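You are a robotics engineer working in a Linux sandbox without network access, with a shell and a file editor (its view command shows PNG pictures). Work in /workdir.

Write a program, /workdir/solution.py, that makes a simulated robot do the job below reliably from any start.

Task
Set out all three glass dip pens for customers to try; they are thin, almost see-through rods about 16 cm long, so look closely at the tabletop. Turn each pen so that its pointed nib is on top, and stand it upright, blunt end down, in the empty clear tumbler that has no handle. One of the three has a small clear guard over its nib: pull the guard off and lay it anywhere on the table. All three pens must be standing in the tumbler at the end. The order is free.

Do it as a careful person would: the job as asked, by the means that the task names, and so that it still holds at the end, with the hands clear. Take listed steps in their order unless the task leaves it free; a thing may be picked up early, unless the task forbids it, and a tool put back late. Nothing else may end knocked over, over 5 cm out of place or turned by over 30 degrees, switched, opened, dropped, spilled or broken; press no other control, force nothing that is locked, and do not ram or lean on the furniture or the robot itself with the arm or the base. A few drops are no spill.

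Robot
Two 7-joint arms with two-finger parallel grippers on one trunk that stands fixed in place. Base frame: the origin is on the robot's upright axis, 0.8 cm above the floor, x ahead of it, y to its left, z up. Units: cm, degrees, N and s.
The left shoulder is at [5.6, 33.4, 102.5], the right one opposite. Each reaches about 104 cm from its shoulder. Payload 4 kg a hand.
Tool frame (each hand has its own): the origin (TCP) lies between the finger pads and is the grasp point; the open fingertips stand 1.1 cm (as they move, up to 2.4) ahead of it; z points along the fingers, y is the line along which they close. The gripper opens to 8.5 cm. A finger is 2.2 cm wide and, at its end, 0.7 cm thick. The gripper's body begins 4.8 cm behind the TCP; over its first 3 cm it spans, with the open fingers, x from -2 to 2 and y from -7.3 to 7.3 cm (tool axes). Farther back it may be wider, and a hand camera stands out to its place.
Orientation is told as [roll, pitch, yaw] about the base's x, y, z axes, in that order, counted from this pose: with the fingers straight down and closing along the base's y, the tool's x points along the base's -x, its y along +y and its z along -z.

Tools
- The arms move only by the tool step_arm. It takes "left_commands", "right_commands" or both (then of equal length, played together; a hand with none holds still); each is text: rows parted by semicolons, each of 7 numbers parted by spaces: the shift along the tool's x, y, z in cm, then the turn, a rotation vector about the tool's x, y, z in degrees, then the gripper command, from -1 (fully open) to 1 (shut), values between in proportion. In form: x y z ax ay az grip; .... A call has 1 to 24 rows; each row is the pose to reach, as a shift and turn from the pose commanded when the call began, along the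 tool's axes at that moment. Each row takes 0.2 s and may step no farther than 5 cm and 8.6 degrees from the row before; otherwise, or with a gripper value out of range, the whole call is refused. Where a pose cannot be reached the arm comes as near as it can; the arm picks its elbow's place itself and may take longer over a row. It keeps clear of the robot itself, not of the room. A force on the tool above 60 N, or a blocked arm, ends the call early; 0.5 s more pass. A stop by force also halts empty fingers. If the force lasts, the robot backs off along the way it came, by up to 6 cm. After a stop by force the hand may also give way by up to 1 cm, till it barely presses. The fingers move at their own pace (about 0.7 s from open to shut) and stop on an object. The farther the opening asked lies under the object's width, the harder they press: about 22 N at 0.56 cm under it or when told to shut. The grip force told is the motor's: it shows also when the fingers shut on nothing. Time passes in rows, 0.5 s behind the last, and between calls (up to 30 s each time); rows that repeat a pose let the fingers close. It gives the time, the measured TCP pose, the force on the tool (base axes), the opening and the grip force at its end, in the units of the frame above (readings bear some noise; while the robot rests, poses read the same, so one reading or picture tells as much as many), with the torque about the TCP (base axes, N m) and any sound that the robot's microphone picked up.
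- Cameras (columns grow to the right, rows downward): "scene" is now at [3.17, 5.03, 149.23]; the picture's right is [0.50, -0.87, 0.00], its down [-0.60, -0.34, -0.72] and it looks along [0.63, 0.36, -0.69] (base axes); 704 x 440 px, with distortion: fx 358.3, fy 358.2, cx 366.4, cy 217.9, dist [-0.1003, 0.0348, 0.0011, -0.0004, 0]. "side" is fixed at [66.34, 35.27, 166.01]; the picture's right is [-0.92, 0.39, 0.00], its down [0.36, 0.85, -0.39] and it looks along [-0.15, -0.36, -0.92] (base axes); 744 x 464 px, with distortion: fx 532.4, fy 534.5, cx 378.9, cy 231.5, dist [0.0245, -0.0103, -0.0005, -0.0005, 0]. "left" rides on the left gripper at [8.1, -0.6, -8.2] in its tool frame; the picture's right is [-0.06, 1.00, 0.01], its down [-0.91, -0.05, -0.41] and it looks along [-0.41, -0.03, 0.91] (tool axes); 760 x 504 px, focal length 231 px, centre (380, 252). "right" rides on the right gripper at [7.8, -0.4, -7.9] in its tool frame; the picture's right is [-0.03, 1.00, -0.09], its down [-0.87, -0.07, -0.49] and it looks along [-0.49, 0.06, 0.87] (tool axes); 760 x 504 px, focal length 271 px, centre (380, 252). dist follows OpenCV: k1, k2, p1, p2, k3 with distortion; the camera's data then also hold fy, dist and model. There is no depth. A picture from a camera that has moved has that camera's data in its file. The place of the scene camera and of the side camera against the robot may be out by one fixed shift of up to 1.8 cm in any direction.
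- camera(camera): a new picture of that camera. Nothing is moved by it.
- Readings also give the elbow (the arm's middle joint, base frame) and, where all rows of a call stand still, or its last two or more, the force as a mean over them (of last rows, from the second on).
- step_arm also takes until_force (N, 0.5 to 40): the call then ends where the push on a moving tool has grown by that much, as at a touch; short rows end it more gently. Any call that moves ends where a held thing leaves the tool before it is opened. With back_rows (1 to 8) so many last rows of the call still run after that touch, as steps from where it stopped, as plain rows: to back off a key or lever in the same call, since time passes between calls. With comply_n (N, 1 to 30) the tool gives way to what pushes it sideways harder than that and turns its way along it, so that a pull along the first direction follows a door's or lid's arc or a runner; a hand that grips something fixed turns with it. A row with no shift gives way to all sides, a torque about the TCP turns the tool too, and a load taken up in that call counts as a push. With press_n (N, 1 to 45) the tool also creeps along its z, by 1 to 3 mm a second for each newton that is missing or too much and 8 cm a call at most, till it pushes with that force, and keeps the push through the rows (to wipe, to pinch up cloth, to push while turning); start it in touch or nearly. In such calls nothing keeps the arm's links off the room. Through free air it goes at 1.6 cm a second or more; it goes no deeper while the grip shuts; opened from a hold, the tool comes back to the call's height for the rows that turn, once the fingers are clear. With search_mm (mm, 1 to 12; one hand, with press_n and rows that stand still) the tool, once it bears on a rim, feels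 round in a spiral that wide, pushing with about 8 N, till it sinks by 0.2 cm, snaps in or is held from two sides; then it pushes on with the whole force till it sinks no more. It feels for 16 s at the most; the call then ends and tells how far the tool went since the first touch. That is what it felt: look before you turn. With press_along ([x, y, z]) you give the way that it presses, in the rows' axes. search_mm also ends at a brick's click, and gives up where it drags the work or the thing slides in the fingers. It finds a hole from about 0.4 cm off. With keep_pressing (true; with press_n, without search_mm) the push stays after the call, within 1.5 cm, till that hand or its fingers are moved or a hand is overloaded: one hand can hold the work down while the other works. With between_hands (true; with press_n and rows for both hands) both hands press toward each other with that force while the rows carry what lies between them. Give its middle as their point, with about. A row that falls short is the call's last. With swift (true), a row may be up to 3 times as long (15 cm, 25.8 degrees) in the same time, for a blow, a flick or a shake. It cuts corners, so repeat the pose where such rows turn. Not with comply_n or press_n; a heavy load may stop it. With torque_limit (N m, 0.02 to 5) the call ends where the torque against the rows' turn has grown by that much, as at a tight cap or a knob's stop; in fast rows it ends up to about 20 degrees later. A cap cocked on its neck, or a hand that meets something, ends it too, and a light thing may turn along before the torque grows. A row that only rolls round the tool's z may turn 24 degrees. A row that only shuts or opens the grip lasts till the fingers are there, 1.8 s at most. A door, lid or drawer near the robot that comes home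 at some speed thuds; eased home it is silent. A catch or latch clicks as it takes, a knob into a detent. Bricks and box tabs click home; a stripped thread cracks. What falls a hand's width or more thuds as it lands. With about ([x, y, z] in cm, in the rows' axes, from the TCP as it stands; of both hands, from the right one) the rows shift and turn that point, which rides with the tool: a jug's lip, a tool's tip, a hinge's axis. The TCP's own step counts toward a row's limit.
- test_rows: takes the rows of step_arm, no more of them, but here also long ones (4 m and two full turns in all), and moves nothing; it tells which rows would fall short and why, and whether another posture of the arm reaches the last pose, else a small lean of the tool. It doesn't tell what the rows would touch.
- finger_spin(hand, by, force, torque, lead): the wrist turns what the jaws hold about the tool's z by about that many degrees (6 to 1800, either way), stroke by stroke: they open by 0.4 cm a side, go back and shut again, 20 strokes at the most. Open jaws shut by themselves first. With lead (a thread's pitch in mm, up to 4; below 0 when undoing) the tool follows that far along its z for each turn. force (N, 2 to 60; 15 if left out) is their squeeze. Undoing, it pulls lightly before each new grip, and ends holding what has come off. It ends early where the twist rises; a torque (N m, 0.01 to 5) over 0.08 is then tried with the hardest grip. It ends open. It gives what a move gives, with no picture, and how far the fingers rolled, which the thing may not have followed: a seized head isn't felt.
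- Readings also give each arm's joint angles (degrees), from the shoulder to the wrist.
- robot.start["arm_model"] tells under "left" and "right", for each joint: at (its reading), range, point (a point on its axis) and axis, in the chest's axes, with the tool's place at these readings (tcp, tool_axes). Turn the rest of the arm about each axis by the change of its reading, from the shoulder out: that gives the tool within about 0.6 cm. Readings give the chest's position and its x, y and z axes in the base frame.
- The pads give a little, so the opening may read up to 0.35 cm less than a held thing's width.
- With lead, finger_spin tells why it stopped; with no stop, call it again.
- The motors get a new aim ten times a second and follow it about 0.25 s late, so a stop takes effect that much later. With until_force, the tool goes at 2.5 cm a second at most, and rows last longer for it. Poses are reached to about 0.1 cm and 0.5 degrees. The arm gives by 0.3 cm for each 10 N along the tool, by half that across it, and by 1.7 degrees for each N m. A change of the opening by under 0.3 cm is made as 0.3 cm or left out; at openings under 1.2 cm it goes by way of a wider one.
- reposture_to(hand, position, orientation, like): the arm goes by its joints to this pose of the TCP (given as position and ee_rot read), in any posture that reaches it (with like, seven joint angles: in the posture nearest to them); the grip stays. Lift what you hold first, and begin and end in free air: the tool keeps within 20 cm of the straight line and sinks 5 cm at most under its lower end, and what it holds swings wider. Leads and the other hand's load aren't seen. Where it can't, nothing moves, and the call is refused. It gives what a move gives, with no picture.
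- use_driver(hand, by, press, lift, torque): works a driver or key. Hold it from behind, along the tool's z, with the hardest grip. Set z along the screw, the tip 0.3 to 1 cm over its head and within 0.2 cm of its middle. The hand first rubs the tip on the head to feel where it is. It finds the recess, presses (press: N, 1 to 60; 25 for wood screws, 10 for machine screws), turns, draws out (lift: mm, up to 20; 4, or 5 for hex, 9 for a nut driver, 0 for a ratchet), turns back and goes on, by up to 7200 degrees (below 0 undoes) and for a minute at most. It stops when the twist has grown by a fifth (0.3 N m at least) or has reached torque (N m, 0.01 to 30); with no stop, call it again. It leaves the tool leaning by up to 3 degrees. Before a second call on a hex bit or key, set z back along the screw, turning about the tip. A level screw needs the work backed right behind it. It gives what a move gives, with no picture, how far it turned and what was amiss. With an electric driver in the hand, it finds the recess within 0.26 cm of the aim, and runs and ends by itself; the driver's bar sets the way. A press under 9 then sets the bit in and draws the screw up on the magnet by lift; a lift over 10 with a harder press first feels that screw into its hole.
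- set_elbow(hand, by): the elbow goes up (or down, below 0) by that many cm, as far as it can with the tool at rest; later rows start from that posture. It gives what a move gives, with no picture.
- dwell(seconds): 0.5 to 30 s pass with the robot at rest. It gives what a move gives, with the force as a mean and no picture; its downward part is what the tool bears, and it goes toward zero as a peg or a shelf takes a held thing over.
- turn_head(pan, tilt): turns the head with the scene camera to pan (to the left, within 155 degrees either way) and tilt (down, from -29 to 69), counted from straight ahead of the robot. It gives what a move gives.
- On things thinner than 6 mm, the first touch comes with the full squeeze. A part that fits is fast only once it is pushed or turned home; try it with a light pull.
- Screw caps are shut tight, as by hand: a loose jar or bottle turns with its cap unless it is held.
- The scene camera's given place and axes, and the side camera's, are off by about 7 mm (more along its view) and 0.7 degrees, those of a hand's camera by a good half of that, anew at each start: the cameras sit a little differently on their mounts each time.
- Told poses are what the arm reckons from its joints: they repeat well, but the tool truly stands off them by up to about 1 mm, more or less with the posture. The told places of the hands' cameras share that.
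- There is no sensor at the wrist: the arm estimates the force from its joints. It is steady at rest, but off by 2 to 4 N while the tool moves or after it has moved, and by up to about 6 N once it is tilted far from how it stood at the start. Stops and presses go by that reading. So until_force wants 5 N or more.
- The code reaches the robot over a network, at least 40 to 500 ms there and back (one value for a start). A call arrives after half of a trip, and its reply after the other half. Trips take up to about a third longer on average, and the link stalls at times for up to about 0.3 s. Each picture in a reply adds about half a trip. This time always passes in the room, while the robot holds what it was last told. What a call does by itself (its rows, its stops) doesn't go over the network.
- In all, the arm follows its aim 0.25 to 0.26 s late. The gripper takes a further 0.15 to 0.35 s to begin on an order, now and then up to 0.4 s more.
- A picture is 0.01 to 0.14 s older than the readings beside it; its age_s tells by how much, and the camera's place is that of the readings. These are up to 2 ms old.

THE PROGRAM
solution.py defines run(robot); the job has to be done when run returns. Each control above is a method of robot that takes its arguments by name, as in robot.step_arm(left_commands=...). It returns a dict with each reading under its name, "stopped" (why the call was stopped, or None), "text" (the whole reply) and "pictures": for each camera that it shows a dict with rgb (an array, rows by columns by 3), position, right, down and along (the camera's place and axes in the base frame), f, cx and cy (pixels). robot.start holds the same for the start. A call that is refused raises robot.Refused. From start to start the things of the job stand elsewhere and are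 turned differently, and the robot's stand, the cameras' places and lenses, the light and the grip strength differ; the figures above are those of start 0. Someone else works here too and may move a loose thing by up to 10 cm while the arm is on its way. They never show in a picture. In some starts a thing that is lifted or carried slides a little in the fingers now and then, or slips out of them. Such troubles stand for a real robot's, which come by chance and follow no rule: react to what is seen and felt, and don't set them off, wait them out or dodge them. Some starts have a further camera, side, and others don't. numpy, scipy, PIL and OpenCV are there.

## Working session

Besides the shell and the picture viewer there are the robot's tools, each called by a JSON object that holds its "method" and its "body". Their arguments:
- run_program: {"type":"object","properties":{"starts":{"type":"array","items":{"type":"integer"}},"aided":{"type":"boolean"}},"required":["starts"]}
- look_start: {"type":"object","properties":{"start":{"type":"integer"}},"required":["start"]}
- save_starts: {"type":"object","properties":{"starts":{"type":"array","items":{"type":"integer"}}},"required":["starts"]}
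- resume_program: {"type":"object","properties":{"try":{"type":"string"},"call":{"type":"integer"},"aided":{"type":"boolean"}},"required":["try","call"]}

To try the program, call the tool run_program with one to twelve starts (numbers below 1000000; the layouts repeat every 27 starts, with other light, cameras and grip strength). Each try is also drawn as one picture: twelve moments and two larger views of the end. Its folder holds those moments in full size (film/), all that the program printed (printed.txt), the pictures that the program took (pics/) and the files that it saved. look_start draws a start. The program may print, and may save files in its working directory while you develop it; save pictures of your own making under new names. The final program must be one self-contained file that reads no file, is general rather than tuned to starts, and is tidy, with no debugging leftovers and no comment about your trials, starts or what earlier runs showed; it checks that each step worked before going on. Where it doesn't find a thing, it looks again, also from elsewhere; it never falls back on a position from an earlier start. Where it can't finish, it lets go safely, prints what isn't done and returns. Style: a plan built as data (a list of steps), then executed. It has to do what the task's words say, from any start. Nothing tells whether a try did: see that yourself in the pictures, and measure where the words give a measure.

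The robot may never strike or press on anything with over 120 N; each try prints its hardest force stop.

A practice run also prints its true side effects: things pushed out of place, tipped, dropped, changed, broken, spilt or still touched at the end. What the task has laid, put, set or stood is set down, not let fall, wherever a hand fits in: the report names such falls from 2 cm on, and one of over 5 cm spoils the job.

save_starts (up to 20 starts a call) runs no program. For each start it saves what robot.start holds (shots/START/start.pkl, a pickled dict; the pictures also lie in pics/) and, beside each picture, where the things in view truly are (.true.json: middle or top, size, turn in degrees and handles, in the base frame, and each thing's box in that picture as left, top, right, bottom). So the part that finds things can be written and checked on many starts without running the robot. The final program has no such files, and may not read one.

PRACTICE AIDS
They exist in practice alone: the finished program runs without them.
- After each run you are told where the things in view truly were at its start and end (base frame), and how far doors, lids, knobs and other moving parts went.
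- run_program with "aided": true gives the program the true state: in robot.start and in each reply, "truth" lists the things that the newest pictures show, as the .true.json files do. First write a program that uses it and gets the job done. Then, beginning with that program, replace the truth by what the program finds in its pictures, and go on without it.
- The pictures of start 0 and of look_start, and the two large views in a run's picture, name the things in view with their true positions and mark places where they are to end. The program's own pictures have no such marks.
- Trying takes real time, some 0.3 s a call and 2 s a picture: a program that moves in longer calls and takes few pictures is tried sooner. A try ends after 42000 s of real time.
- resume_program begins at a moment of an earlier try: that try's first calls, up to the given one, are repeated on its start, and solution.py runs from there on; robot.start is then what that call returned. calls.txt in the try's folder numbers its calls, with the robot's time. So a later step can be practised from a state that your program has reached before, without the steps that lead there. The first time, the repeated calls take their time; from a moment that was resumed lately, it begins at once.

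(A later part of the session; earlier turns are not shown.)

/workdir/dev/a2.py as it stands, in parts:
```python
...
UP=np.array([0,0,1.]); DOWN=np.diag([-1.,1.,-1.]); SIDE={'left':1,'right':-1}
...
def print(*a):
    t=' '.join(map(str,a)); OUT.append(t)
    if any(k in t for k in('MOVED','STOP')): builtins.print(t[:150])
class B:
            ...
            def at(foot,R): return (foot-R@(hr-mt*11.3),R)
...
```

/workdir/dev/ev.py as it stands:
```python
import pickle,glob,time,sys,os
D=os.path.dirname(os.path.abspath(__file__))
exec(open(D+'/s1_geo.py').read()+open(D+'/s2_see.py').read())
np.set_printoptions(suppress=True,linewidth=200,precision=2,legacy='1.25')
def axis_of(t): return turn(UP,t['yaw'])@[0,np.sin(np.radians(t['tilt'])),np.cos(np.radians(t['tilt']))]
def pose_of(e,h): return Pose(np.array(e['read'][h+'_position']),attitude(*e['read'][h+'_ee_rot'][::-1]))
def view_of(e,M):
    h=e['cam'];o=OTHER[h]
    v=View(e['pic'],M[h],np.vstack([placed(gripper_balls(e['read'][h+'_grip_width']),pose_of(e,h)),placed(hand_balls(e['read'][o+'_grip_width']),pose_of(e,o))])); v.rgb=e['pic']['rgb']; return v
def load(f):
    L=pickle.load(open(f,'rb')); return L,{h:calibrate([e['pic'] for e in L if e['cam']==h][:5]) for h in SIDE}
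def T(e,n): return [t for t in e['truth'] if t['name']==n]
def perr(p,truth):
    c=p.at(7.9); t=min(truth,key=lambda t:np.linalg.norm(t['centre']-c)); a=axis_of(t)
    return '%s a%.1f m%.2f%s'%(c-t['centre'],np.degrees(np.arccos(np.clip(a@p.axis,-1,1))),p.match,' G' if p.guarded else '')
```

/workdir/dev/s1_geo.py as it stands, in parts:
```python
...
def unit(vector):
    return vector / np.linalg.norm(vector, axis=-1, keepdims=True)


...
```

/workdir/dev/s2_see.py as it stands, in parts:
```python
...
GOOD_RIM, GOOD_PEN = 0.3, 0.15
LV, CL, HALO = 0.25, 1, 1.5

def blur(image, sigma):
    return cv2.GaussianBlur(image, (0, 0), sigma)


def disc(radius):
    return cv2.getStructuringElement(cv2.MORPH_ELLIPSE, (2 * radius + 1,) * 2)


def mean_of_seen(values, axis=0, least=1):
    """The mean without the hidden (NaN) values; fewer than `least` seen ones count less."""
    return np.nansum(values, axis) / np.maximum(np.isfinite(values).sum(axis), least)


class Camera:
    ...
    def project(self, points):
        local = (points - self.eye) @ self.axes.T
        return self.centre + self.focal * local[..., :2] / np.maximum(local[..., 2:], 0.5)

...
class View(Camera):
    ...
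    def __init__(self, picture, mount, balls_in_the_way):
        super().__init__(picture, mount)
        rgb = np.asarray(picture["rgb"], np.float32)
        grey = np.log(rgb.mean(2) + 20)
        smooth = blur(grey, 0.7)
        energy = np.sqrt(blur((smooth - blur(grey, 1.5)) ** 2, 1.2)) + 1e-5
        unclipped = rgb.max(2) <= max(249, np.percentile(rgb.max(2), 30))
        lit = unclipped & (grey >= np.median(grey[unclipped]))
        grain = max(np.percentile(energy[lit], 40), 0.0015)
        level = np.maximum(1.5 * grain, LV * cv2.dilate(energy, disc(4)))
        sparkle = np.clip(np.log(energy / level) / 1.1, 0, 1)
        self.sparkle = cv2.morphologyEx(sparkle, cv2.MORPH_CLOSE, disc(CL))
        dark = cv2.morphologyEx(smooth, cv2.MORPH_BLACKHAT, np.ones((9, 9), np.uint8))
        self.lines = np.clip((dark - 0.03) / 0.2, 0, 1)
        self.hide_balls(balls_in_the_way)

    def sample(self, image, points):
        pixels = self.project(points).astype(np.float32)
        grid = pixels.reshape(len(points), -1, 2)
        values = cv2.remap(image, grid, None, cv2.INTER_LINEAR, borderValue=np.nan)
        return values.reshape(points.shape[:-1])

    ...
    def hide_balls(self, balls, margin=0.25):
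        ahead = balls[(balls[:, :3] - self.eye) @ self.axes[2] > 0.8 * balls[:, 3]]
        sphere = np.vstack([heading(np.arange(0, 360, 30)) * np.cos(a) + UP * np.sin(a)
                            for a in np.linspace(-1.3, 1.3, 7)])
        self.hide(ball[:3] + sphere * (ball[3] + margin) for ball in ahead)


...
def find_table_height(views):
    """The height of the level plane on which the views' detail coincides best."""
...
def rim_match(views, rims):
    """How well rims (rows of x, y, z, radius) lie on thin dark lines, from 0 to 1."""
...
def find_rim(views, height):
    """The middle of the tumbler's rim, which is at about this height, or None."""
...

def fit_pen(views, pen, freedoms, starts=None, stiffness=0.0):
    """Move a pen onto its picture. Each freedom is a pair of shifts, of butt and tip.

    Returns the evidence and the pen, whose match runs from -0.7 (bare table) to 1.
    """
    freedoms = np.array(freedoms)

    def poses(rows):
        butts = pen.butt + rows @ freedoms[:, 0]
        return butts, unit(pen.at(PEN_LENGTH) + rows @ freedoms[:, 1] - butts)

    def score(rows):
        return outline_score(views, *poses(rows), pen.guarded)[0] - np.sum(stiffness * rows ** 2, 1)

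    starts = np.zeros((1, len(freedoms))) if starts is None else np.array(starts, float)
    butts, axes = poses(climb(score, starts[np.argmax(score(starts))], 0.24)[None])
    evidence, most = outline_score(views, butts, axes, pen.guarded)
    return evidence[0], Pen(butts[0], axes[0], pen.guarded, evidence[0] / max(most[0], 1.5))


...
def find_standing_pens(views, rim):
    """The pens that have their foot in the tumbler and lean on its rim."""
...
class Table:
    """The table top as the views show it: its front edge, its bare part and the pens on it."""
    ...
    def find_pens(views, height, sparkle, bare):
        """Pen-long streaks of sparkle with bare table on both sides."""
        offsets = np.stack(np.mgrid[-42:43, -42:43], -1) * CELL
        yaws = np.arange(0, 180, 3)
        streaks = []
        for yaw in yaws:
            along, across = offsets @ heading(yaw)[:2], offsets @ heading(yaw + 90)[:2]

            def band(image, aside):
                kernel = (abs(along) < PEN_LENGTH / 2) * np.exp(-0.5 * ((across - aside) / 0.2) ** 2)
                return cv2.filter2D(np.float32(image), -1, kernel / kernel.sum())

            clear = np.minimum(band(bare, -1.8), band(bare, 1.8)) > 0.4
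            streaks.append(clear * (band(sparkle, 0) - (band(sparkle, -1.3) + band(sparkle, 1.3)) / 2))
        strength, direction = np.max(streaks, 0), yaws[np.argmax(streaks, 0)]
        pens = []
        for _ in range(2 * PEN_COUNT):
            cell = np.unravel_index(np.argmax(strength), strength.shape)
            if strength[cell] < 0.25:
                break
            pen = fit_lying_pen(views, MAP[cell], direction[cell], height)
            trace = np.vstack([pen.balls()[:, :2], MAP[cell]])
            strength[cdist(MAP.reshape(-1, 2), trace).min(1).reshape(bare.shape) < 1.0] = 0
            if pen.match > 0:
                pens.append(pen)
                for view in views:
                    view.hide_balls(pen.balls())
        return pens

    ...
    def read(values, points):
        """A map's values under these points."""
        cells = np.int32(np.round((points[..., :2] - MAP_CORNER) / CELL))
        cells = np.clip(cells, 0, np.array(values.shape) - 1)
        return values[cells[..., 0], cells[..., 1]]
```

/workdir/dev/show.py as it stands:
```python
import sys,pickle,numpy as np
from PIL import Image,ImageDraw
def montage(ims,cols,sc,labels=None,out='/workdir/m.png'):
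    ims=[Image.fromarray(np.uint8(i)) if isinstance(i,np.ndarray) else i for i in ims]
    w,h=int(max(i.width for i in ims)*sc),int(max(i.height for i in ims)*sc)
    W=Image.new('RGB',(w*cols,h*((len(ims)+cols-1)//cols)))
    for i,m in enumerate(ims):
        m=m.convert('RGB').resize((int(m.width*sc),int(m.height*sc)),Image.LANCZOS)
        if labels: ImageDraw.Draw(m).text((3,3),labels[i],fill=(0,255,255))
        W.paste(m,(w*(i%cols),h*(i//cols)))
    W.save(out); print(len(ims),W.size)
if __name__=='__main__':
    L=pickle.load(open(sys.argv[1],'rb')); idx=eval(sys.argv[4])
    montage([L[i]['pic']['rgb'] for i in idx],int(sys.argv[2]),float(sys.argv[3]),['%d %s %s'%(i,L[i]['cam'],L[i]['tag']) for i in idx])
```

{"method": "run_program", "body": {"starts": [1,8,9,10,11,12,13,14,15,16], "aided": true}}

```text
start 1: the program ran to its end; ended at 239 s after 162 calls; force stops 0; side effects: none; picture: runs/013_start1/film.png
truly, at the start (base frame, cm): glass pen middle [69.2, 11.1, 81.1], turned 173.0 degrees; rinse glass middle [73.7, -35.2, 84.9], turned 50.0 degrees; glass pen middle [65.2, 11.6, 81.1], turned 173.0 degrees; glass pen middle [73.2, 10.7, 81.1], turned 173.0 degrees; nib guard middle [68.3, 3.9, 81.3], turned 173.0 degrees
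truly, at the end (base frame, cm): glass pen middle [75.5, -35.7, 88.3], turned 2.0 degrees; rinse glass middle [73.6, -35.2, 84.9], turned 51.0 degrees; glass pen middle [71.3, -37.0, 89.8], turned -117.0 degrees; glass pen middle [76.1, -36.6, 89.8], turned -116.0 degrees; pen box middle [82.3, 30.2, 82.4], turned -97.0 degrees; pen box lid middle [82.3, 30.2, 81.7], turned -97.0 degrees; pen box middle [83.0, 34.7, 82.4], turned -97.0 degrees; pen box lid middle [83.0, 34.7, 81.7], turned -97.0 degrees; pen box middle [83.8, 39.1, 82.4], turned -97.0 degrees; pen box lid middle [83.8, 39.1, 81.7], turned -97.0 degrees; pen box middle [83.8, 43.9, 82.4], turned -97.0 degrees; pen box lid middle [83.8, 43.9, 81.7], turned -97.0 degrees
truly, parts that move: ink pad lid turns from 0 (shut) to 120 (open) degrees: -0 at the start, -0 to -0 on the way, -0 at the end; parcel scale tare button slides from 0 (shut) to 2 (open) mm: -0 at the start, -0 to -0 on the way, -0 at the end; top stock unit drawer slides from 0 (shut) to 515 (open) mm: 0 at the start, 0 to 0 on the way, 0 at the end; second stock unit drawer slides from 0 (shut) to 515 (open) mm: 0 at the start, 0 to 0 on the way, 0 at the end; printer power switch slides from 0 (shut) to 10 (open) mm: 0 at the start, 0 to 0 on the way, 0 at the end; print key slides from 0 (shut) to 3 (open) mm: -0 at the start, -0 to -0 on the way, -0 at the end; bath start key slides from 0 (shut) to 3 (open) mm: -0 at the start, -0 to -0 on the way, -0 at the end

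start 8: the program ran to its end; ended at 247 s after 164 calls; force stops 0; side effects: none; picture: runs/013_start8/film.png
truly, at the start (base frame, cm): glass pen middle [60.2, 19.2, 80.3], turned -173.0 degrees; rinse glass middle [74.3, -14.8, 84.1], turned 139.0 degrees; glass pen middle [56.2, 18.7, 80.3], turned -173.0 degrees; glass pen middle [64.2, 19.6, 80.3], turned -173.0 degrees; nib guard middle [61.1, 11.9, 80.5], turned -173.0 degrees
truly, at the end (base frame, cm): glass pen middle [72.4, -14.1, 87.5], turned -113.0 degrees; rinse glass middle [74.3, -14.9, 84.1], turned 137.0 degrees; glass pen middle [72.7, -17.3, 88.8], turned -99.0 degrees; glass pen middle [76.2, -15.6, 87.4], turned -116.0 degrees; pen box middle [69.1, 40.7, 81.6], turned -82.0 degrees; pen box lid middle [69.1, 40.7, 80.9], turned -82.0 degrees; pen box middle [68.1, 45.3, 81.6], turned -83.0 degrees; pen box lid middle [68.1, 45.3, 80.9], turned -83.0 degrees; pen box middle [67.9, 49.8, 81.6], turned -83.0 degrees; pen box lid middle [67.9, 49.8, 80.9], turned -83.0 degrees; pen box middle [66.8, 54.4, 81.6], turned -83.0 degrees; pen box lid middle [66.8, 54.4, 80.9], turned -83.0 degrees; nib guard middle [77.4, -26.1, 80.4], turned 155.0 degrees; price card middle [79.2, 53.2, 88.3], turned -83.0 degrees; ink bottle cap middle [86.8, 45.4, 94.5], turned -73.0 degrees; pen box middle [66.6, 59.5, 81.6], turned -87.0 degrees
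truly, parts that move: ink pad lid turns from 0 (shut) to 120 (open) degrees: -0 at the start, -0 to -0 on the way, -0 at the end; top stock unit drawer slides from 0 (shut) to 515 (open) mm: 0 at the start, 0 to 0 on the way, 0 at the end; second stock unit drawer slides from 0 (shut) to 515 (open) mm: 0 at the start, 0 to 0 on the way, 0 at the end; bath start key slides from 0 (shut) to 3 (open) mm: -0 at the start, -0 to -0 on the way, -0 at the end; bath timer dial turns from 0 (shut) to 180 (open) degrees: 0 at the start, 0 to 0 on the way, 0 at the end; parcel scale tare button slides from 0 (shut) to 2 (open) mm: -0 at the start, -0 to -0 on the way, -0 at the end

start 9: the program ran to its end; ended at 298 s after 166 calls; force stops 0; side effects: none; picture: runs/013_start9/film.png
truly, at the start (base frame, cm): glass pen middle [63.4, 14.3, 81.0], turned 176.0 degrees; rinse glass middle [65.9, -6.0, 84.8], turned -5.0 degrees; glass pen middle [59.4, 14.6, 81.0], turned 176.0 degrees; glass pen middle [67.4, 14.1, 81.0], turned 176.0 degrees
truly, at the end (base frame, cm): glass pen middle [65.4, -3.8, 88.3], turned -123.0 degrees; rinse glass middle [65.9, -6.0, 84.8], turned -7.0 degrees; glass pen middle [64.6, -8.5, 89.6], turned -95.0 degrees; glass pen middle [66.3, -4.0, 88.1], turned -96.0 degrees; pen box middle [75.5, 34.1, 82.3], turned -94.0 degrees; pen box lid middle [75.5, 34.1, 81.6], turned -94.0 degrees; pen box middle [76.0, 38.6, 82.3], turned -94.0 degrees; pen box lid middle [76.0, 38.6, 81.6], turned -94.0 degrees; pen box middle [76.6, 43.0, 82.3], turned -94.0 degrees; nib guard middle [72.9, -15.3, 81.1], turned 155.0 degrees; pen box lid middle [76.6, 43.0, 81.6], turned -94.0 degrees; pen box middle [76.3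, 47.8, 82.3], turned -94.0 degrees; pen box lid middle [76.3, 47.8, 81.6], turned -94.0 degrees; pen box middle [77.1, 52.8, 82.3], turned -98.0 degrees; pen box lid middle [77.1, 52.8, 81.6], turned -98.0 degrees; maple letter set middle [72.8, 60.3, 82.6], turned -95.0 degrees
truly, parts that move: ink pad lid turns from 0 (shut) to 120 (open) degrees: -0 at the start, -0 to -0 on the way, -0 at the end; parcel scale tare button slides from 0 (shut) to 2 (open) mm: -0 at the start, -0 to -0 on the way, -0 at the end; top stock unit drawer slides from 0 (shut) to 515 (open) mm: 0 at the start, 0 to 0 on the way, 0 at the end

start 10: the program ran to its end; ended at 249 s after 163 calls; force stops 0; side effects: none; picture: runs/013_start10/film.png
truly, at the start (base frame, cm): glass pen middle [66.4, 14.6, 81.3], turned 180.0 degrees; rinse glass middle [72.2, -18.2, 85.1], turned 109.0 degrees; glass pen middle [62.4, 14.6, 81.3], turned 180.0 degrees; glass pen middle [70.4, 14.6, 81.3], turned 180.0 degrees; nib guard middle [66.4, 7.3, 81.5], turned 180.0 degrees
truly, at the end (base frame, cm): glass pen middle [71.2, -15.5, 89.9], turned -104.0 degrees; rinse glass middle [72.2, -18.3, 85.1], turned 108.0 degrees; glass pen middle [70.4, -20.5, 90.0], turned -103.0 degrees; glass pen middle [75.0, -19.3, 89.9], turned -101.0 degrees; pen box middle [77.2, 35.1, 82.6], turned -90.0 degrees; pen box lid middle [77.2, 35.1, 81.9], turned -90.0 degrees; pen box middle [77.3, 39.6, 82.6], turned -90.0 degrees; nib guard middle [77.9, -29.3, 81.4], turned 155.0 degrees; pen box lid middle [77.3, 39.6, 81.9], turned -90.0 degrees; pen box middle [77.6, 44.1, 82.6], turned -90.0 degrees; pen box lid middle [77.6, 44.1, 81.9], turned -90.0 degrees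; pen box middle [77.1, 48.8, 82.6], turned -90.0 degrees; pen box lid middle [77.1, 48.8, 81.9], turned -90.0 degrees; pen box middle [77.5, 53.9, 82.6], turned -94.0 degrees; pen box lid middle [77.5, 53.9, 81.9], turned -94.0 degrees; maple letter set middle [72.7, 61.1, 83.0], turned -91.0 degrees
truly, parts that move: top stock unit drawer slides from 0 (shut) to 515 (open) mm: 0 at the start, 0 to 0 on the way, 0 at the end; ink pad lid turns from 0 (shut) to 120 (open) degrees: -0 at the start, -0 to -0 on the way, -0 at the end; bath start key slides from 0 (shut) to 3 (open) mm: -0 at the start, -0 to -0 on the way, -0 at the end; bath timer dial turns from 0 (shut) to 180 (open) degrees: 0 at the start, 0 to 0 on the way, 0 at the end; parcel scale tare button slides from 0 (shut) to 2 (open) mm: -0 at the start, -0 to -0 on the way, -0 at the end; second stock unit drawer slides from 0 (shut) to 515 (open) mm: 0 at the start, 0 to 0 on the way, 0 at the end

start 11: the program ran to its end; ended at 309 s after 161 calls; force stops 0; side effects: none; picture: runs/013_start11/film.png
truly, at the start (base frame, cm): glass pen middle [64.0, 13.3, 81.3], turned -178.0 degrees; rinse glass middle [64.4, -33.0, 85.1], turned -38.0 degrees; glass pen middle [60.0, 13.2, 81.3], turned -178.0 degrees; glass pen middle [68.0, 13.5, 81.3], turned -178.0 degrees; nib guard middle [64.2, 6.0, 81.5], turned -178.0 degrees
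truly, at the end (base frame, cm): glass pen middle [65.0, -31.0, 88.4], turned 160.0 degrees; rinse glass middle [64.3, -32.9, 85.1], turned -42.0 degrees; glass pen middle [64.3, -30.0, 90.0], turned -116.0 degrees; glass pen middle [62.1, -34.8, 90.0], turned -115.0 degrees; pen box middle [74.0, 34.2, 82.6], turned -88.0 degrees; pen box middle [74.0, 38.7, 82.6], turned -88.0 degrees; pen box lid middle [74.0, 34.2, 81.9], turned -88.0 degrees; pen box lid middle [74.0, 38.7, 81.9], turned -88.0 degrees; pen box middle [74.1, 43.2, 82.6], turned -88.0 degrees; pen box lid middle [74.1, 43.2, 81.9], turned -88.0 degrees; pen box middle [73.4, 47.9, 82.6], turned -88.0 degrees; pen box lid middle [73.4, 47.9, 81.9], turned -88.0 degrees; pen box middle [73.6, 53.1, 82.6], turned -92.0 degrees; pen box lid middle [73.6, 53.1, 81.9], turned -92.0 degrees; maple letter set middle [68.6, 60.1, 83.0], turned -89.0 degrees; maple letter set middle [68.9, 60.0, 82.6], turned -89.0 degrees
truly, parts that move: ink pad lid turns from 0 (shut) to 120 (open) degrees: -0 at the start, -0 to -0 on the way, -0 at the end; top stock unit drawer slides from 0 (shut) to 515 (open) mm: 0 at the start, 0 to 0 on the way, 0 at the end; second stock unit drawer slides from 0 (shut) to 515 (open) mm: 0 at the start, 0 to 0 on the way, 0 at the end; bath start key slides from 0 (shut) to 3 (open) mm: -0 at the start, -0 to -0 on the way, -0 at the end; bath timer dial turns from 0 (shut) to 180 (open) degrees: 0 at the start, 0 to 0 on the way, 0 at the end; parcel scale tare button slides from 0 (shut) to 2 (open) mm: -0 at the start, -0 to -0 on the way, -0 at the end

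start 12: the program ran to its end; ended at 249 s after 161 calls; force stops 0; side effects: none; picture: runs/013_start12/film.png
truly, at the start (base frame, cm): glass pen middle [63.0, 16.3, 80.6], turned -175.0 degrees; rinse glass middle [71.0, -34.0, 84.4], turned -115.0 degrees; glass pen middle [59.0, 15.9, 80.6], turned -175.0 degrees; glass pen middle [67.0, 16.7, 80.6], turned -175.0 degrees
truly, at the end (base frame, cm): glass pen middle [71.0, -31.0, 89.2], turned -116.0 degrees; rinse glass middle [71.0, -34.0, 84.4], turned -115.0 degrees; glass pen middle [68.7, -35.9, 89.2], turned -116.0 degrees; glass pen middle [73.3, -35.8, 89.2], turned -115.0 degrees; pen box middle [71.8, 37.7, 81.9], turned -85.0 degrees; pen box lid middle [71.8, 37.7, 81.2], turned -85.0 degrees; pen box middle [71.5, 42.2, 81.9], turned -85.0 degrees; pen box lid middle [71.5, 42.2, 81.2], turned -85.0 degrees; pen box middle [71.4, 46.7, 81.9], turned -85.0 degrees; pen box lid middle [71.4, 46.7, 81.2], turned -85.0 degrees; pen box middle [70.4, 51.4, 81.9], turned -85.0 degrees; pen box lid middle [70.4, 51.4, 81.2], turned -85.0 degrees; pen box middle [70.4, 56.5, 81.9], turned -89.0 degrees; pen box lid middle [70.4, 56.5, 81.2], turned -89.0 degrees; price card middle [82.8, 49.9, 88.6], turned -85.0 degrees; maple letter set middle [64.9, 63.2, 82.1], turned -86.0 degrees
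truly, parts that move: top stock unit drawer slides from 0 (shut) to 515 (open) mm: 0 at the start, 0 to 0 on the way, 0 at the end; ink pad lid turns from 0 (shut) to 120 (open) degrees: -0 at the start, -0 to -0 on the way, -0 at the end; parcel scale tare button slides from 0 (shut) to 2 (open) mm: -0 at the start, -0 to -0 on the way, -0 at the end; second stock unit drawer slides from 0 (shut) to 515 (open) mm: 0 at the start, 0 to 0 on the way, 0 at the end

start 13: the program ran to its end; ended at 328 s after 163 calls; force stops 0; side effects: none; picture: runs/013_start13/film.png
truly, at the start (base frame, cm): glass pen middle [64.4, 11.9, 81.0], turned 179.0 degrees; rinse glass middle [62.1, -2.4, 84.8], turned -176.0 degrees; glass pen middle [60.4, 11.9, 81.0], turned 179.0 degrees; glass pen middle [68.4, 11.8, 81.0], turned 179.0 degrees; nib guard middle [64.3, 4.6, 81.2], turned 179.0 degrees
truly, at the end (base frame, cm): glass pen middle [60.1, -3.6, 88.3], turned -44.0 degrees; rinse glass middle [61.6, -2.0, 84.8], turned -167.0 degrees; glass pen middle [61.9, -4.1, 88.2], turned -14.0 degrees; glass pen middle [60.3, -4.7, 89.6], turned -94.0 degrees; pen box middle [75.7, 31.1, 82.3], turned -90.0 degrees; pen box middle [75.9, 36.6, 82.3], turned -91.0 degrees; pen box lid middle [75.7, 31.1, 81.6], turned -90.0 degrees; nib guard middle [75.2, -26.1, 81.1], turned 155.0 degrees; pen box lid middle [75.9, 36.6, 81.6], turned -91.0 degrees; pen box middle [76.2, 41.1, 82.3], turned -91.0 degrees; pen box lid middle [76.2, 41.1, 81.6], turned -91.0 degrees; pen box middle [75.8, 45.9, 82.3], turned -91.0 degrees; pen box lid middle [75.8, 45.9, 81.6], turned -91.0 degrees; pen box middle [76.3, 51.0, 82.3], turned -95.0 degrees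; pen box lid middle [76.3, 51.0, 81.6], turned -95.0 degrees; maple letter set middle [71.7, 58.3, 82.7], turned -92.0 degrees
truly, parts that move: ink pad lid turns from 0 (shut) to 120 (open) degrees: -0 at the start, -0 to -0 on the way, -0 at the end; parcel scale tare button slides from 0 (shut) to 2 (open) mm: -0 at the start, -0 to -0 on the way, -0 at the end; top stock unit drawer slides from 0 (shut) to 515 (open) mm: 0 at the start, 0 to 0 on the way, 0 at the end; bath start key slides from 0 (shut) to 3 (open) mm: -0 at the start, -0 to -0 on the way, -0 at the end; bath timer dial turns from 0 (shut) to 180 (open) degrees: 0 at the start, 0 to 0 on the way, 0 at the end; cupboard door turns from 0 (shut) to 108 (open) degrees: 0 at the start, 0 to 0 on the way, 0 at the end; second stock unit drawer slides from 0 (shut) to 515 (open) mm: 0 at the start, 0 to 0 on the way, 0 at the end; printer power switch slides from 0 (shut) to 10 (open) mm: 0 at the start, 0 to 0 on the way, 0 at the end
  TUMBLER MOVED [62.1 -2.4 80.6] [61.6 -2.  80.6] 88.0

start 14: the program ran to its end; ended at 234 s after 162 calls; force stops 0; side effects: none; picture: runs/013_start14/film.png
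truly, at the start (base frame, cm): glass pen middle [67.3, 5.0, 81.3], turned 175.0 degrees; rinse glass middle [65.2, -18.4, 85.1], turned 69.0 degrees; glass pen middle [63.3, 5.3, 81.3], turned 175.0 degrees; glass pen middle [71.3, 4.6, 81.3], turned 175.0 degrees
truly, at the end (base frame, cm): glass pen middle [66.5, -16.8, 88.4], turned -128.0 degrees; rinse glass middle [65.2, -18.3, 85.1], turned 68.0 degrees; glass pen middle [64.5, -16.3, 88.5], turned -117.0 degrees; glass pen middle [63.2, -18.2, 88.4], turned -76.0 degrees; nib guard middle [76.2, -24.8, 81.3], turned 155.0 degrees; pen box middle [79.2, 23.5, 82.6], turned -100.0 degrees; pen box middle [80.4, 29.0, 82.6], turned -95.0 degrees; pen box middle [81.1, 33.4, 82.6], turned -95.0 degrees; pen box lid middle [79.2, 23.5, 81.9], turned -100.0 degrees; pen box lid middle [80.4, 29.0, 81.9], turned -95.0 degrees; price card middle [68.8, 58.8, 83.8], turned -91.0 degrees; pen box middle [80.9, 38.2, 82.6], turned -95.0 degrees; pen box lid middle [81.1, 33.4, 81.9], turned -95.0 degrees; pen box lid middle [80.9, 38.2, 81.9], turned -95.0 degrees; maple letter set middle [77.7, 50.8, 83.0], turned -96.0 degrees; maple letter set middle [78.0, 50.7, 82.6], turned -96.0 degrees
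truly, parts that move: ink pad lid turns from 0 (shut) to 120 (open) degrees: -0 at the start, -0 to -0 on the way, -0 at the end; top stock unit drawer slides from 0 (shut) to 515 (open) mm: 0 at the start, 0 to 0 on the way, 0 at the end; second stock unit drawer slides from 0 (shut) to 515 (open) mm: 0 at the start, 0 to 0 on the way, 0 at the end

start 15: the program ran to its end; ended at 244 s after 163 calls; force stops 0; side effects: none; picture: runs/013_start15/film.png
truly, at the start (base frame, cm): glass pen middle [67.2, 10.7, 80.1], turned 173.0 degrees; rinse glass middle [78.3, -23.1, 83.9], turned 82.0 degrees; glass pen middle [63.2, 11.1, 80.1], turned 173.0 degrees; glass pen middle [71.2, 10.2, 80.1], turned 173.0 degrees; nib guard middle [66.3, 3.4, 80.3], turned 173.0 degrees
truly, at the end (base frame, cm): glass pen middle [77.7, -20.2, 88.7], turned -107.0 degrees; rinse glass middle [78.2, -23.0, 83.9], turned 78.0 degrees; glass pen middle [76.5, -25.4, 88.7], turned -107.0 degrees; glass pen middle [80.9, -24.2, 88.7], turned -111.0 degrees; nib guard middle [73.2, -34.2, 80.1], turned 155.0 degrees; pen box middle [80.4, 29.7, 81.4], turned -97.0 degrees; pen box middle [81.1, 34.2, 81.4], turned -97.0 degrees; pen box lid middle [80.4, 29.7, 80.7], turned -97.0 degrees; pen box lid middle [81.1, 34.2, 80.7], turned -97.0 degrees; pen box middle [81.9, 38.6, 81.4], turned -97.0 degrees; pen box lid middle [81.9, 38.6, 80.7], turned -97.0 degrees; pen box middle [81.9, 43.3, 81.4], turned -97.0 degrees; pen box lid middle [81.9, 43.3, 80.7], turned -97.0 degrees
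truly, parts that move: ink pad lid turns from 0 (shut) to 120 (open) degrees: -0 at the start, -0 to -0 on the way, -0 at the end; parcel scale tare button slides from 0 (shut) to 2 (open) mm: -0 at the start, -0 to -0 on the way, -0 at the end; top stock unit drawer slides from 0 (shut) to 515 (open) mm: 0 at the start, 0 to 0 on the way, 0 at the end; bath timer dial turns from 0 (shut) to 180 (open) degrees: 0 at the start, 0 to 0 on the way, 0 at the end; bath lid turns from 0 (shut) to 105 (open) degrees: -0 at the start, -0 to -0 on the way, -0 at the end; bath start key slides from 0 (shut) to 3 (open) mm: -0 at the start, -0 to -0 on the way, -0 at the end; print key slides from 0 (shut) to 3 (open) mm: -0 at the start, -0 to -0 on the way, -0 at the end; printer power switch slides from 0 (shut) to 10 (open) mm: 0 at the start, 0 to 0 on the way, 0 at the end

start 16: the program ran to its end; ended at 312 s after 164 calls; force stops 0; side effects: none; picture: runs/013_start16/film.png
truly, at the start (base frame, cm): glass pen middle [61.1, 14.5, 79.8], turned 180.0 degrees; rinse glass middle [71.1, 8.4, 83.6], turned 147.0 degrees; glass pen middle [57.1, 14.6, 79.8], turned 180.0 degrees; glass pen middle [65.1, 14.5, 79.8], turned 180.0 degrees; nib guard middle [61.0, 7.2, 80.0], turned 180.0 degrees
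truly, at the end (base frame, cm): glass pen middle [73.1, 9.1, 87.0], turned -4.0 degrees; rinse glass middle [71.1, 8.4, 83.6], turned 147.0 degrees; glass pen middle [73.1, 7.5, 87.0], turned 138.0 degrees; glass pen middle [74.0, 8.7, 88.4], turned -93.0 degrees; pen box middle [72.1, 34.9, 81.1], turned -90.0 degrees; pen box lid middle [72.1, 34.9, 80.4], turned -90.0 degrees; pen box middle [72.2, 39.5, 81.1], turned -90.0 degrees; pen box lid middle [72.2, 39.5, 80.4], turned -90.0 degrees; pen box middle [72.6, 43.9, 81.1], turned -90.0 degrees; nib guard middle [72.8, -23.4, 79.9], turned 155.0 degrees; pen box lid middle [72.6, 43.9, 80.4], turned -90.0 degrees; pen box middle [72.1, 48.7, 81.1], turned -90.0 degrees; pen box lid middle [72.1, 48.7, 80.4], turned -90.0 degrees; pen box middle [72.6, 53.8, 81.1], turned -94.0 degrees; pen box lid middle [72.6, 53.8, 80.4], turned -94.0 degrees; price card middle [84.2, 45.9, 87.8], turned -90.0 degrees
truly, parts that move: ink pad lid turns from 0 (shut) to 120 (open) degrees: -0 at the start, -0 to -0 on the way, -0 at the end; top stock unit drawer slides from 0 (shut) to 515 (open) mm: 0 at the start, 0 to 0 on the way, 0 at the end; second stock unit drawer slides from 0 (shut) to 515 (open) mm: 0 at the start, 0 to 0 on the way, 0 at the end; bath timer dial turns from 0 (shut) to 180 (open) degrees: 0 at the start, 0 to 0 on the way, 0 at the end; bath start key slides from 0 (shut) to 3 (open) mm: -0 at the start, -0 to -0 on the way, -0 at the end; cupboard door turns from 0 (shut) to 108 (open) degrees: 0 at the start, 0 to 0 on the way, 0 at the end
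```

```bash
cd /workdir && python - <<'EOF'
import re,glob,numpy as np
for f in sorted(glob.glob('runs/013_*/out.txt')):
    L=[l for l in open(f) if 'inhand' in l]; prev=None; out=[]
    for l in L:
        tag=l.split()[1]; v=np.array(re.findall(r'\[([^\]]*)\]',l)[0].split(),float)
        if tag not in('grasp','taken'):
            d=np.linalg.norm(v-prev)
            if d>.2: out.append((tag,l.split()[2],(v-prev).round(2).tolist()))
        prev=v
    print(f[9:17],out)
EOF
grep -v inhand runs/013_start13/out.txt | cut -c1-200; grep -h "^stood" runs/013_*/out.txt | awk 'NR%3==0' | cut -c1-90; cut -c1-120 runs/013_start13/calls.txt | sed -n 36,62p
```

```text
start1/o []
start10/ []
start11/ []
start12/ [('over', '72.6', [0.24, -0.11, 0.27])]
start13/ []
start14/ [('over', '84.9', [0.1, 0.04, 0.26]), ('over', '147.2', [0.04, 0.02, 0.22])]
start15/ [('over', '156.8', [0.02, 0.11, 0.18])]
start16/ []
start8/o [('over', '222.6', [0.12, 0.03, 0.17])]
start9/o []
spot (2, -28, 4, 90, 0) 59.9
  F [-1.0, 1.8, 1.4] [-0.5, -3.0, -1.1]
  TUMBLER MOVED [62.1 -2.4 80.6] [61.6 -2.  80.6] 88.0
  L 11.328683041975728
stood [([64.4, 11.9, 81.0], 88), ([64.5, -2.5, 89.7], 6), ([68.4, 11.8, 81.0], 88)] [-10.5, 20.3, -22.9, 103.6, -38.7, 23.3, 103.5]
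spot (5, -24, 16, 90, 20) 148.1
  ! 85 166.8 ['heard: pop']
  guard w 0.84
  F [0.7, -0.7, 0.9] [1.9, -0.6, -2.2]
  L 11.227648533074705
stood [([60.7, 0.7, 89.7], 5), ([64.5, -2.5, 89.7], 6), ([68.4, 11.8, 81.0], 88)] [-18.2, 22.1, -33.8, 103.2, -26.9, 21.1, 92.9]
spot (5, 0, 16, 90, 20) 261.0
  F [1.3, 1.3, 0.5] [1.5, -1.3, -1.0]
  ! 145 288.3 ['right hand out of reach, approached as far as the arm can: row 4 (row 4: joint 4 at its end (1 is at the shoulder); short by 0.7 cm and 0.0 degrees)']
  L 11.362871817294126
stood [([60.1, -3.6, 88.3], 35), ([61.9, -4.1, 88.2], 36), ([60.3, -4.7, 89.6], 11)] [-20.2, 22.7, -36.6, 103.5, -24.2, 20.0, 91.1]
stood [([75.5, -35.7, 88.3], 37), ([71.3, -37.0, 89.8], 5), ([76.1, -36.6, 89.8], 6)] [-34
stood [([71.2, -15.5, 89.9], 6), ([70.4, -20.5, 90.0], 6), ([75.0, -19.3, 89.9], 9)] [-17.
stood [([65.0, -31.0, 88.4], 37), ([64.3, -30.0, 90.0], 4), ([62.1, -34.8, 90.0], 6)] [-49
stood [([71.0, -31.0, 89.2], 9), ([68.7, -35.9, 89.2], 4), ([73.3, -35.8, 89.2], 7)] [-39.
stood [([60.1, -3.6, 88.3], 35), ([61.9, -4.1, 88.2], 36), ([60.3, -4.7, 89.6], 11)] [-20.
stood [([66.5, -16.8, 88.4], 37), ([64.5, -16.3, 88.5], 36), ([63.2, -18.2, 88.4], 37)] [-
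stood [([77.7, -20.2, 88.7], 5), ([76.5, -25.4, 88.7], 5), ([80.9, -24.2, 88.7], 7)] [-20.
stood [([73.1, 9.1, 87.0], 37), ([73.1, 7.5, 87.0], 36), ([74.0, 8.7, 88.4], 8)] [-4.1, 38
stood [([72.4, -14.1, 87.5], 37), ([72.7, -17.3, 88.8], 12), ([76.2, -15.6, 87.4], 37)] [-
stood [([65.4, -3.8, 88.3], 36), ([64.6, -8.5, 89.6], 8), ([66.3, -4.0, 88.1], 37)] [-16.3
36 67.0 s step_arm
37 67.6 s camera
38 71.4 s step_arm
39 71.9 s camera
40 72.7 s camera
41 75.7 s step_arm
42 77.6 s step_arm
43 79.3 s step_arm
44 82.6 s step_arm
45 83.1 s camera
46 88.0 s step_arm
47 88.5 s camera
48 90.8 s step_arm
49 96.2 s step_arm
50 98.0 s step_arm
51 98.5 s camera
52 100.3 s step_arm
53 104.5 s step_arm
54 108.3 s step_arm
55 109.8 s step_arm
56 110.3 s camera
57 112.1 s step_arm
58 113.7 s step_arm
59 117.2 s step_arm
60 117.7 s camera
61 119.3 s step_arm
62 122.9 s step_arm
```

```bash
cd /workdir/dev && sed -i 's/LV, CL, HALO = 0.25, 1, 1.5/LV, CL, HALO = 0.2, 1, 1.8/' s2_see.py && cat >> ev.py <<'EOF'
_load=load
def load(f):
    c=f.replace('log.pkl','mounts.pkl')
    c='/tmp/'+c.replace('/','_').replace('.','')
    if os.path.exists(c): return pickle.load(open(f,'rb')),pickle.load(open(c,'rb'))
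    L,M=_load(f); pickle.dump(M,open(c,'wb')); return L,M
def sp(v):
    s=v.sparkle; im=np.dstack([np.nan_to_num(s)*255]*3); im[np.isnan(s)]=[90,0,0]; return im
EOF
cat > t6.py <<'EOF'
from ev import *
for f in sorted(glob.glob('../runs/013_*/log.pkl')):
    L,M=load(f)
    for e in (L[3],L[8]):
        g=np.float32(e['pic']['rgb']).mean(2); sm=blur(g,.7); en=np.sqrt(blur((sm-blur(g,1.5))**2,1.2))
        print(f[12:19],e['cam'][0],np.array([np.percentile(en[(sm>=a)&(sm<a+25)],30) if ((sm>=a)&(sm<a+25)).sum()>6000 else np.nan for a in range(0,250,25)]))
EOF
python t6.py
```

```text
start1/ l [0.48 0.47 1.75 0.52 0.6  0.55 0.58 0.51 0.46 0.39]
start1/ r [0.47 0.4  1.48 0.58 0.58 0.53 0.54 0.49 0.46  nan]
start10 l [ nan 0.36 0.36 0.56 0.68 0.5  0.53 0.52 0.44 0.25]
start10 r [0.24 0.23 1.48 0.43 0.44 0.41 0.37 0.33 0.28  nan]
start11 l [0.69 0.53 1.57 0.79 0.62 0.67 0.7  0.64 0.62 0.64]
start11 r [0.24 0.25 0.44 0.37 0.36 0.43 0.34 0.37 0.24  nan]
start12 l [0.52 0.58 0.56 0.57 0.56 0.54 0.49 0.45  nan  nan]
start12 r [0.41 0.41 0.48 0.5  0.45 0.43 0.44 0.41  nan  nan]
start13 l [0.87 0.84 0.99 0.99 0.91 0.87 0.85 0.81 0.79  nan]
start13 r [0.47 0.44 1.58 0.63 0.55 0.52 0.5  0.47 0.45  nan]
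start14 l [0.36 0.27 0.48 0.62 0.56 0.51 0.42 0.39  nan 0.23]
start14 r [0.7  0.6  0.64 1.2  0.73 0.7  0.67 0.65 0.71  nan]
start15 l [0.28 0.27 0.45 0.51 0.42 0.4  0.34 0.33 0.32 0.23]
start15 r [0.34 0.35 1.36 0.45 0.42 0.4  0.38 0.43 0.32  nan]
start16 l [0.52 0.49 0.64 0.59 0.64 0.58 0.58 0.98 0.49  nan]
start16 r [0.29 0.28 0.34 0.34 0.35 0.34 0.4  0.34  nan  nan]
start8/ l [0.28 0.26 0.38 0.34 0.33 0.32 0.3   nan 0.25  nan]
start8/ r [0.59 0.54 0.69 0.65 0.71 0.63 0.6  0.61  nan  nan]
start9/ l [0.35 0.29 0.63 0.43 0.62 0.44 0.38 0.42 0.29  nan]
start9/ r [0.66 0.63 1.3  0.66 0.67 0.67 0.65 0.61 0.7  0.64]
```

```bash
cd /workdir/dev && python - <<'EOF'
s=open('s2_see.py').read()
a=s.index("        rgb = np.asarray(picture[\"rgb\"], np.float32)"); b=s.index("        self.hide_balls(balls_in_the_way)")
s=s[:a]+'''        rgb = np.asarray(picture["rgb"], np.float32)
        self.grey = blur(rgb.mean(2), 0.7)
        energy = np.sqrt(blur((self.grey - blur(rgb.mean(2), 1.5)) ** 2, 1.2)) + 1e-3
        unclipped = rgb.max(2) <= max(249, np.percentile(rgb.max(2), 30))
        grain = max(np.percentile(energy[unclipped], 30), 0.33)
        level = np.maximum(1.3 * grain, LV * cv2.dilate(energy, disc(4)))
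        sparkle = np.clip(np.log(energy / level) / 1.1, 0, 1)
        self.sparkle = cv2.morphologyEx(sparkle, cv2.MORPH_CLOSE, disc(CL))
        dark = cv2.morphologyEx(np.log(self.grey + 20), cv2.MORPH_BLACKHAT, disc(5))
        self.lines = np.clip((dark - 0.03) / 0.2, 0, 1)
'''+s[b:]
s=s.replace('''def fit_pen(views''','''def ripple(views, pen):
    """How much a pen's picture changes along it, against across it: low on a plain edge."""
    aside = unit(np.cross(UP, pen.axis))
    points = pen.at(np.arange(2, 14, 0.1))[:, None] + np.arange(-0.6, 0.61, 0.1)[:, None] * aside
    patches = [v.sample(v.grey, points) + 0 * v.sample(v.sparkle, points) for v in views]
    along, across = (mean_of_seen(np.square(np.gradient(patches, axis=axis)), (0, 2)) for axis in (1, 2))
    return np.median(np.sqrt(along / (across + 1e-6))[across > 0]) if across.any() else 0.0


def fit_pen(views''')
s=s.replace("            if pen.match > 0:\n","            pen.info=(strength0,ripple(views,pen))\n            if pen.match > -1:\n").replace("            if strength[cell] < 0.25:","            strength0=strength[cell]\n            if strength[cell] < 0.2:")
open('s2_see.py','w').write(s)
EOF
cat > t3.py <<'EOF'
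from ev import *
from multiprocessing import Pool
def one(f):
    cv2.setNumThreads(1)
    L,M=load(f); E=[e for e in L if e['tag']=='survey']; V=[view_of(e,M) for e in E]
    g=[t for e in E for t in T(e,'rinse glass')][0]; zt=g['foot_top_z'][0]
    t0=time.time(); z=find_table_height(V); rim=find_rim(V,z+8.5); t1=time.time(); tb=Table(V,z,rim,[])
    TP=[t for e in E for t in T(e,'glass pen')]
    def d(p):
        c=p.at(7.9); t=min(TP,key=lambda t:np.linalg.norm(t['centre']-c)); e=c-t['centre']
        return ('%s%s'%(e[:2],'' if axis_of(t)@p.axis>0 else 'FLIP') if np.linalg.norm(e)<2 else 'X')+' m%.2f s%.2f r%.2f'%(p.match,*p.info)
    print(f[8:19],'dz %.2f'%(z-zt),rim-[*g['centre'][:2],zt+8.5],rim_match(V,np.array([[*rim,3.35]])),'; '.join(d(p) for p in tb.pens),'%.0f %.0f'%(t1-t0,time.time()-t1),flush=True)
with Pool(2) as p: p.map(one,sorted(glob.glob('../runs/01[13]_*/log.pkl')))
EOF
python t3.py
```

```text
011_start2/ dz -0.10 [-0.09 -0.02 -0.12] [0.84] [-0.03 -0.12] m0.55 s0.82 r0.43; [-0.1  -0.01] m0.56 s0.82 r0.52; [-0.05  0.11] m0.50 s0.79 r0.51; X m0.36 s0.52 r0.12; X m0.10 s0.48 r0.19; X m-0.08 s0.41 r1.04 1 7
011_start4/ dz 0.30 [-0.06  0.21  0.21] [0.69] [0.02 0.32] m0.61 s0.83 r0.24; [ 0.06 -0.06] m0.57 s0.78 r0.30; [ 0.09 -0.11] m0.48 s0.76 r0.26; X m0.22 s0.46 r0.16; X m0.15 s0.46 r0.13; X m0.27 s0.45 r0.14 1 7
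011_start3/ dz -0.00 [-0.13  0.08 -0.23] [0.7] [-0.07  0.36] m0.63 s0.69 r0.32; [-0.02  0.05] m0.62 s0.68 r0.37; [-0.17  0.21] m0.55 s0.66 r0.38; X m0.31 s0.53 r0.14; X m-0.08 s0.45 r0.89; X m0.17 s0.41 r0.16 1 8
011_start5/ dz -0.00 [-0.02  0.02 -0.13] [0.91] [ 0.01 -0.12] m0.38 s0.70 r0.54; [0.04 0.05] m0.39 s0.69 r0.48; [0.01 0.14] m0.34 s0.67 r0.59; X m0.36 s0.51 r0.12; X m0.56 s0.47 r0.10; X m0.26 s0.46 r0.13 1 7
013_start1/ dz -0.00 [ 0.02 -0.18  0.06] [0.85] [ 0.03 -0.  ] m0.51 s0.76 r0.65; [0.09 0.16] m0.48 s0.73 r0.55; [ 0.1 -0. ] m0.43 s0.73 r0.68; X m0.28 s0.48 r0.13; X m0.12 s0.46 r0.16; X m0.18 s0.44 r0.12 1 7
011_start6/ dz 0.20 [-0.09 -0.06 -0.04] [0.84] [ 0.01 -0.12] m0.53 s0.82 r0.67; [ 0.05 -0.02] m0.52 s0.77 r0.67; [ 0.04 -0.09] m0.50 s0.76 r0.65; X m0.29 s0.51 r0.12; X m0.30 s0.49 r0.13; X m0.41 s0.48 r0.10 1 6
013_start10 dz -0.00 [ 0.11 -0.22  0.04] [0.79] [0.23 0.22] m0.47 s0.72 r0.44; [0.2  0.11] m0.42 s0.65 r0.39; [0.08 0.06] m0.30 s0.64 r0.54; X m0.35 s0.51 r0.11; X m0.13 s0.47 r0.19; X m0.52 s0.46 r0.11 1 7
011_start7/ dz -0.00 [-0.08  0.16 -0.04] [0.83] [-0.06  0.31] m0.58 s0.83 r0.44; [-0.1   0.18] m0.63 s0.82 r0.40; [-0.09  0.34] m0.60 s0.80 r0.48; X m0.15 s0.50 r0.12; X m0.32 s0.49 r0.10; X m0.26 s0.47 r0.11 1 7
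013_start11 dz -0.10 [-0.02 -0.16 -0.12] [0.95] [-0.11 -0.05] m0.31 s0.62 r0.64; [-0.04  0.04] m0.34 s0.62 r0.64; [-0.07  0.17] m0.31 s0.56 r0.54; X m0.21 s0.47 r0.11; X m0.17 s0.45 r0.11; X m0.33 s0.45 r0.09 1 8
013_start13 dz 0.10 [-0.04 -0.14  0.16] [0.66] [-0.01 -1.64] m0.32 s0.68 r0.60; [ 0.02 -0.33] m0.28 s0.67 r0.65; [ 0.05 -0.29] m0.24 s0.63 r0.69; X m0.38 s0.52 r0.11; X m0.17 s0.48 r0.13; X m0.26 s0.47 r0.12 1 8
013_start14 dz -0.10 [ 0.22  0.06 -0.59] [0.73] [ 0.08 -0.22] m0.54 s0.79 r0.59; [ 0.13 -0.24] m0.50 s0.78 r0.53; [ 0.21 -0.15] m0.48 s0.77 r0.48; X m0.32 s0.48 r0.13; X m0.28 s0.47 r0.14; X m0.15 s0.43 r0.48 1 6
013_start12 dz -0.00 [ 0.04  0.07 -0.04] [0.8] [0.01 0.28] m0.59 s0.79 r0.42; [ 0.02 -0.02] m0.59 s0.79 r0.43; [ 0.07 -0.07] m0.54 s0.75 r0.46; X m0.25 s0.52 r0.12; X m0.33 s0.52 r0.10; X m0.46 s0.49 r0.12 1 7
013_start15 dz 0.20 [ 0.03 -0.08  0.07] [0.74] [-0.03 -0.17] m0.45 s0.75 r0.68; [ 0.02 -0.17] m0.46 s0.75 r0.71; [-0.03 -0.16] m0.42 s0.73 r0.71; X m0.35 s0.50 r0.10; X m0.27 s0.49 r0.12; X m0.13 s0.46 r0.12 1 6
013_start8/ dz -0.00 [ 0.03  0.13 -0.19] [0.8] [-0.12  0.17] m0.50 s0.79 r0.63; [0.06 0.11] m0.52 s0.78 r0.58; [-0.02  0.2 ] m0.45 s0.74 r0.69; X m0.42 s0.50 r0.10; X m0.28 s0.49 r0.10; X m0.34 s0.46 r0.13 1 7
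013_start16 dz -0.00 [ 0.06  0.05 -0.21] [0.54] [-0.07  0.11] m0.52 s0.76 r0.55; [-0.05  0.19] m0.47 s0.73 r0.54; [-0.07  0.21] m0.45 s0.71 r0.66; X m0.41 s0.50 r0.13; X m0.58 s0.45 r0.09; X m0.35 s0.41 r0.20 1 8
013_start9/ dz -0.10 [-0.03  0.29 -0.23] [0.75] [-0.06  0.16] m0.41 s0.70 r0.69; [-0.03  0.23] m0.42 s0.69 r0.56; [-0.04  0.05] m0.39 s0.68 r0.69; X m0.31 s0.59 r0.20; X m0.25 s0.49 r0.14; X m0.25 s0.47 r0.15 1 7
```

```bash
cd /workdir/dev && cat > t7.py <<'EOF'
from ev import *
from multiprocessing import Pool
from show import montage
def one(f):
    cv2.setNumThreads(1)
    L,M=load(f); E=[e for e in L if e['tag']=='stood']; out=[]; ims=[]
    for i in (0,2,4):
        V=[view_of(e,M) for e in E[i:i+2]]; g=T(E[i],'rinse glass')[0]; zt=g['foot_top_z'][0]
        rim=find_rim(V,zt+8.4); P=find_standing_pens(V,rim)
        TP=[t for t in T(E[i+1],'glass pen') if t['tilt']<60]
        out.append(' '.join('%.1f/%.2f'%(min(np.linalg.norm(t['centre']-p.at(7.9)) for t in TP),p.match) for p in P))
        if i==4:
            v=V[1]; im=sp(v).astype(np.uint8).copy()
            for p in P: cv2.line(im,*[tuple(np.int32(q)) for q in v.project(p.at(np.array([0,15.8])))],(255,0,0),1)
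            c=np.int32(v.project(rim)); 
            ims+= [cv2.getRectSubPix(np.ascontiguousarray(x),(200,200),tuple(map(float,c))) for x in (v.rgb,im)]
    print(f[8:19],' | '.join(out),flush=True); return ims
with Pool(2) as p: R=p.map(one,sorted(glob.glob('../runs/013_*/log.pkl')))
montage(sum(R,[])[:18],6,1.3)
EOF
python t7.py
```

```text
013_start1/ 0.3/0.57 | 0.2/0.48 0.7/0.44 | 0.2/0.44 0.4/0.67 0.6/0.47
013_start11 0.3/0.67 | 0.3/0.44 1.5/0.44 | 0.2/0.43 1.4/0.39 1.8/0.49
013_start10 0.2/0.60 | 0.2/0.55 0.2/0.49 | 0.4/0.54 0.2/0.63 0.5/0.43
013_start12 0.4/0.61 | 0.3/0.61 0.7/0.70 | 0.3/0.64 0.5/0.62 0.8/0.60
013_start15 0.2/0.55 | 0.2/0.44 0.2/0.54 | 0.2/0.52 0.6/0.42 0.7/0.52
013_start13 0.3/0.64 | 0.3/0.65 0.3/0.61 | 0.6/0.49 0.5/0.48 1.0/0.56
013_start16 0.2/0.43 | 0.3/0.43 0.5/0.52 | 0.5/0.31 0.6/0.40
013_start14 0.5/0.48 | 0.8/0.42 0.4/0.46 | 0.4/0.40 0.7/0.41 0.4/0.43
013_start8/ 0.3/0.51 | 0.5/0.53 0.3/0.51 | 0.1/0.42 0.3/0.52 0.7/0.45
013_start9/ 0.3/0.59 | 0.4/0.37 0.4/0.64 | 0.4/0.40 1.3/0.54 0.7/0.33
18 (1560, 780)
```

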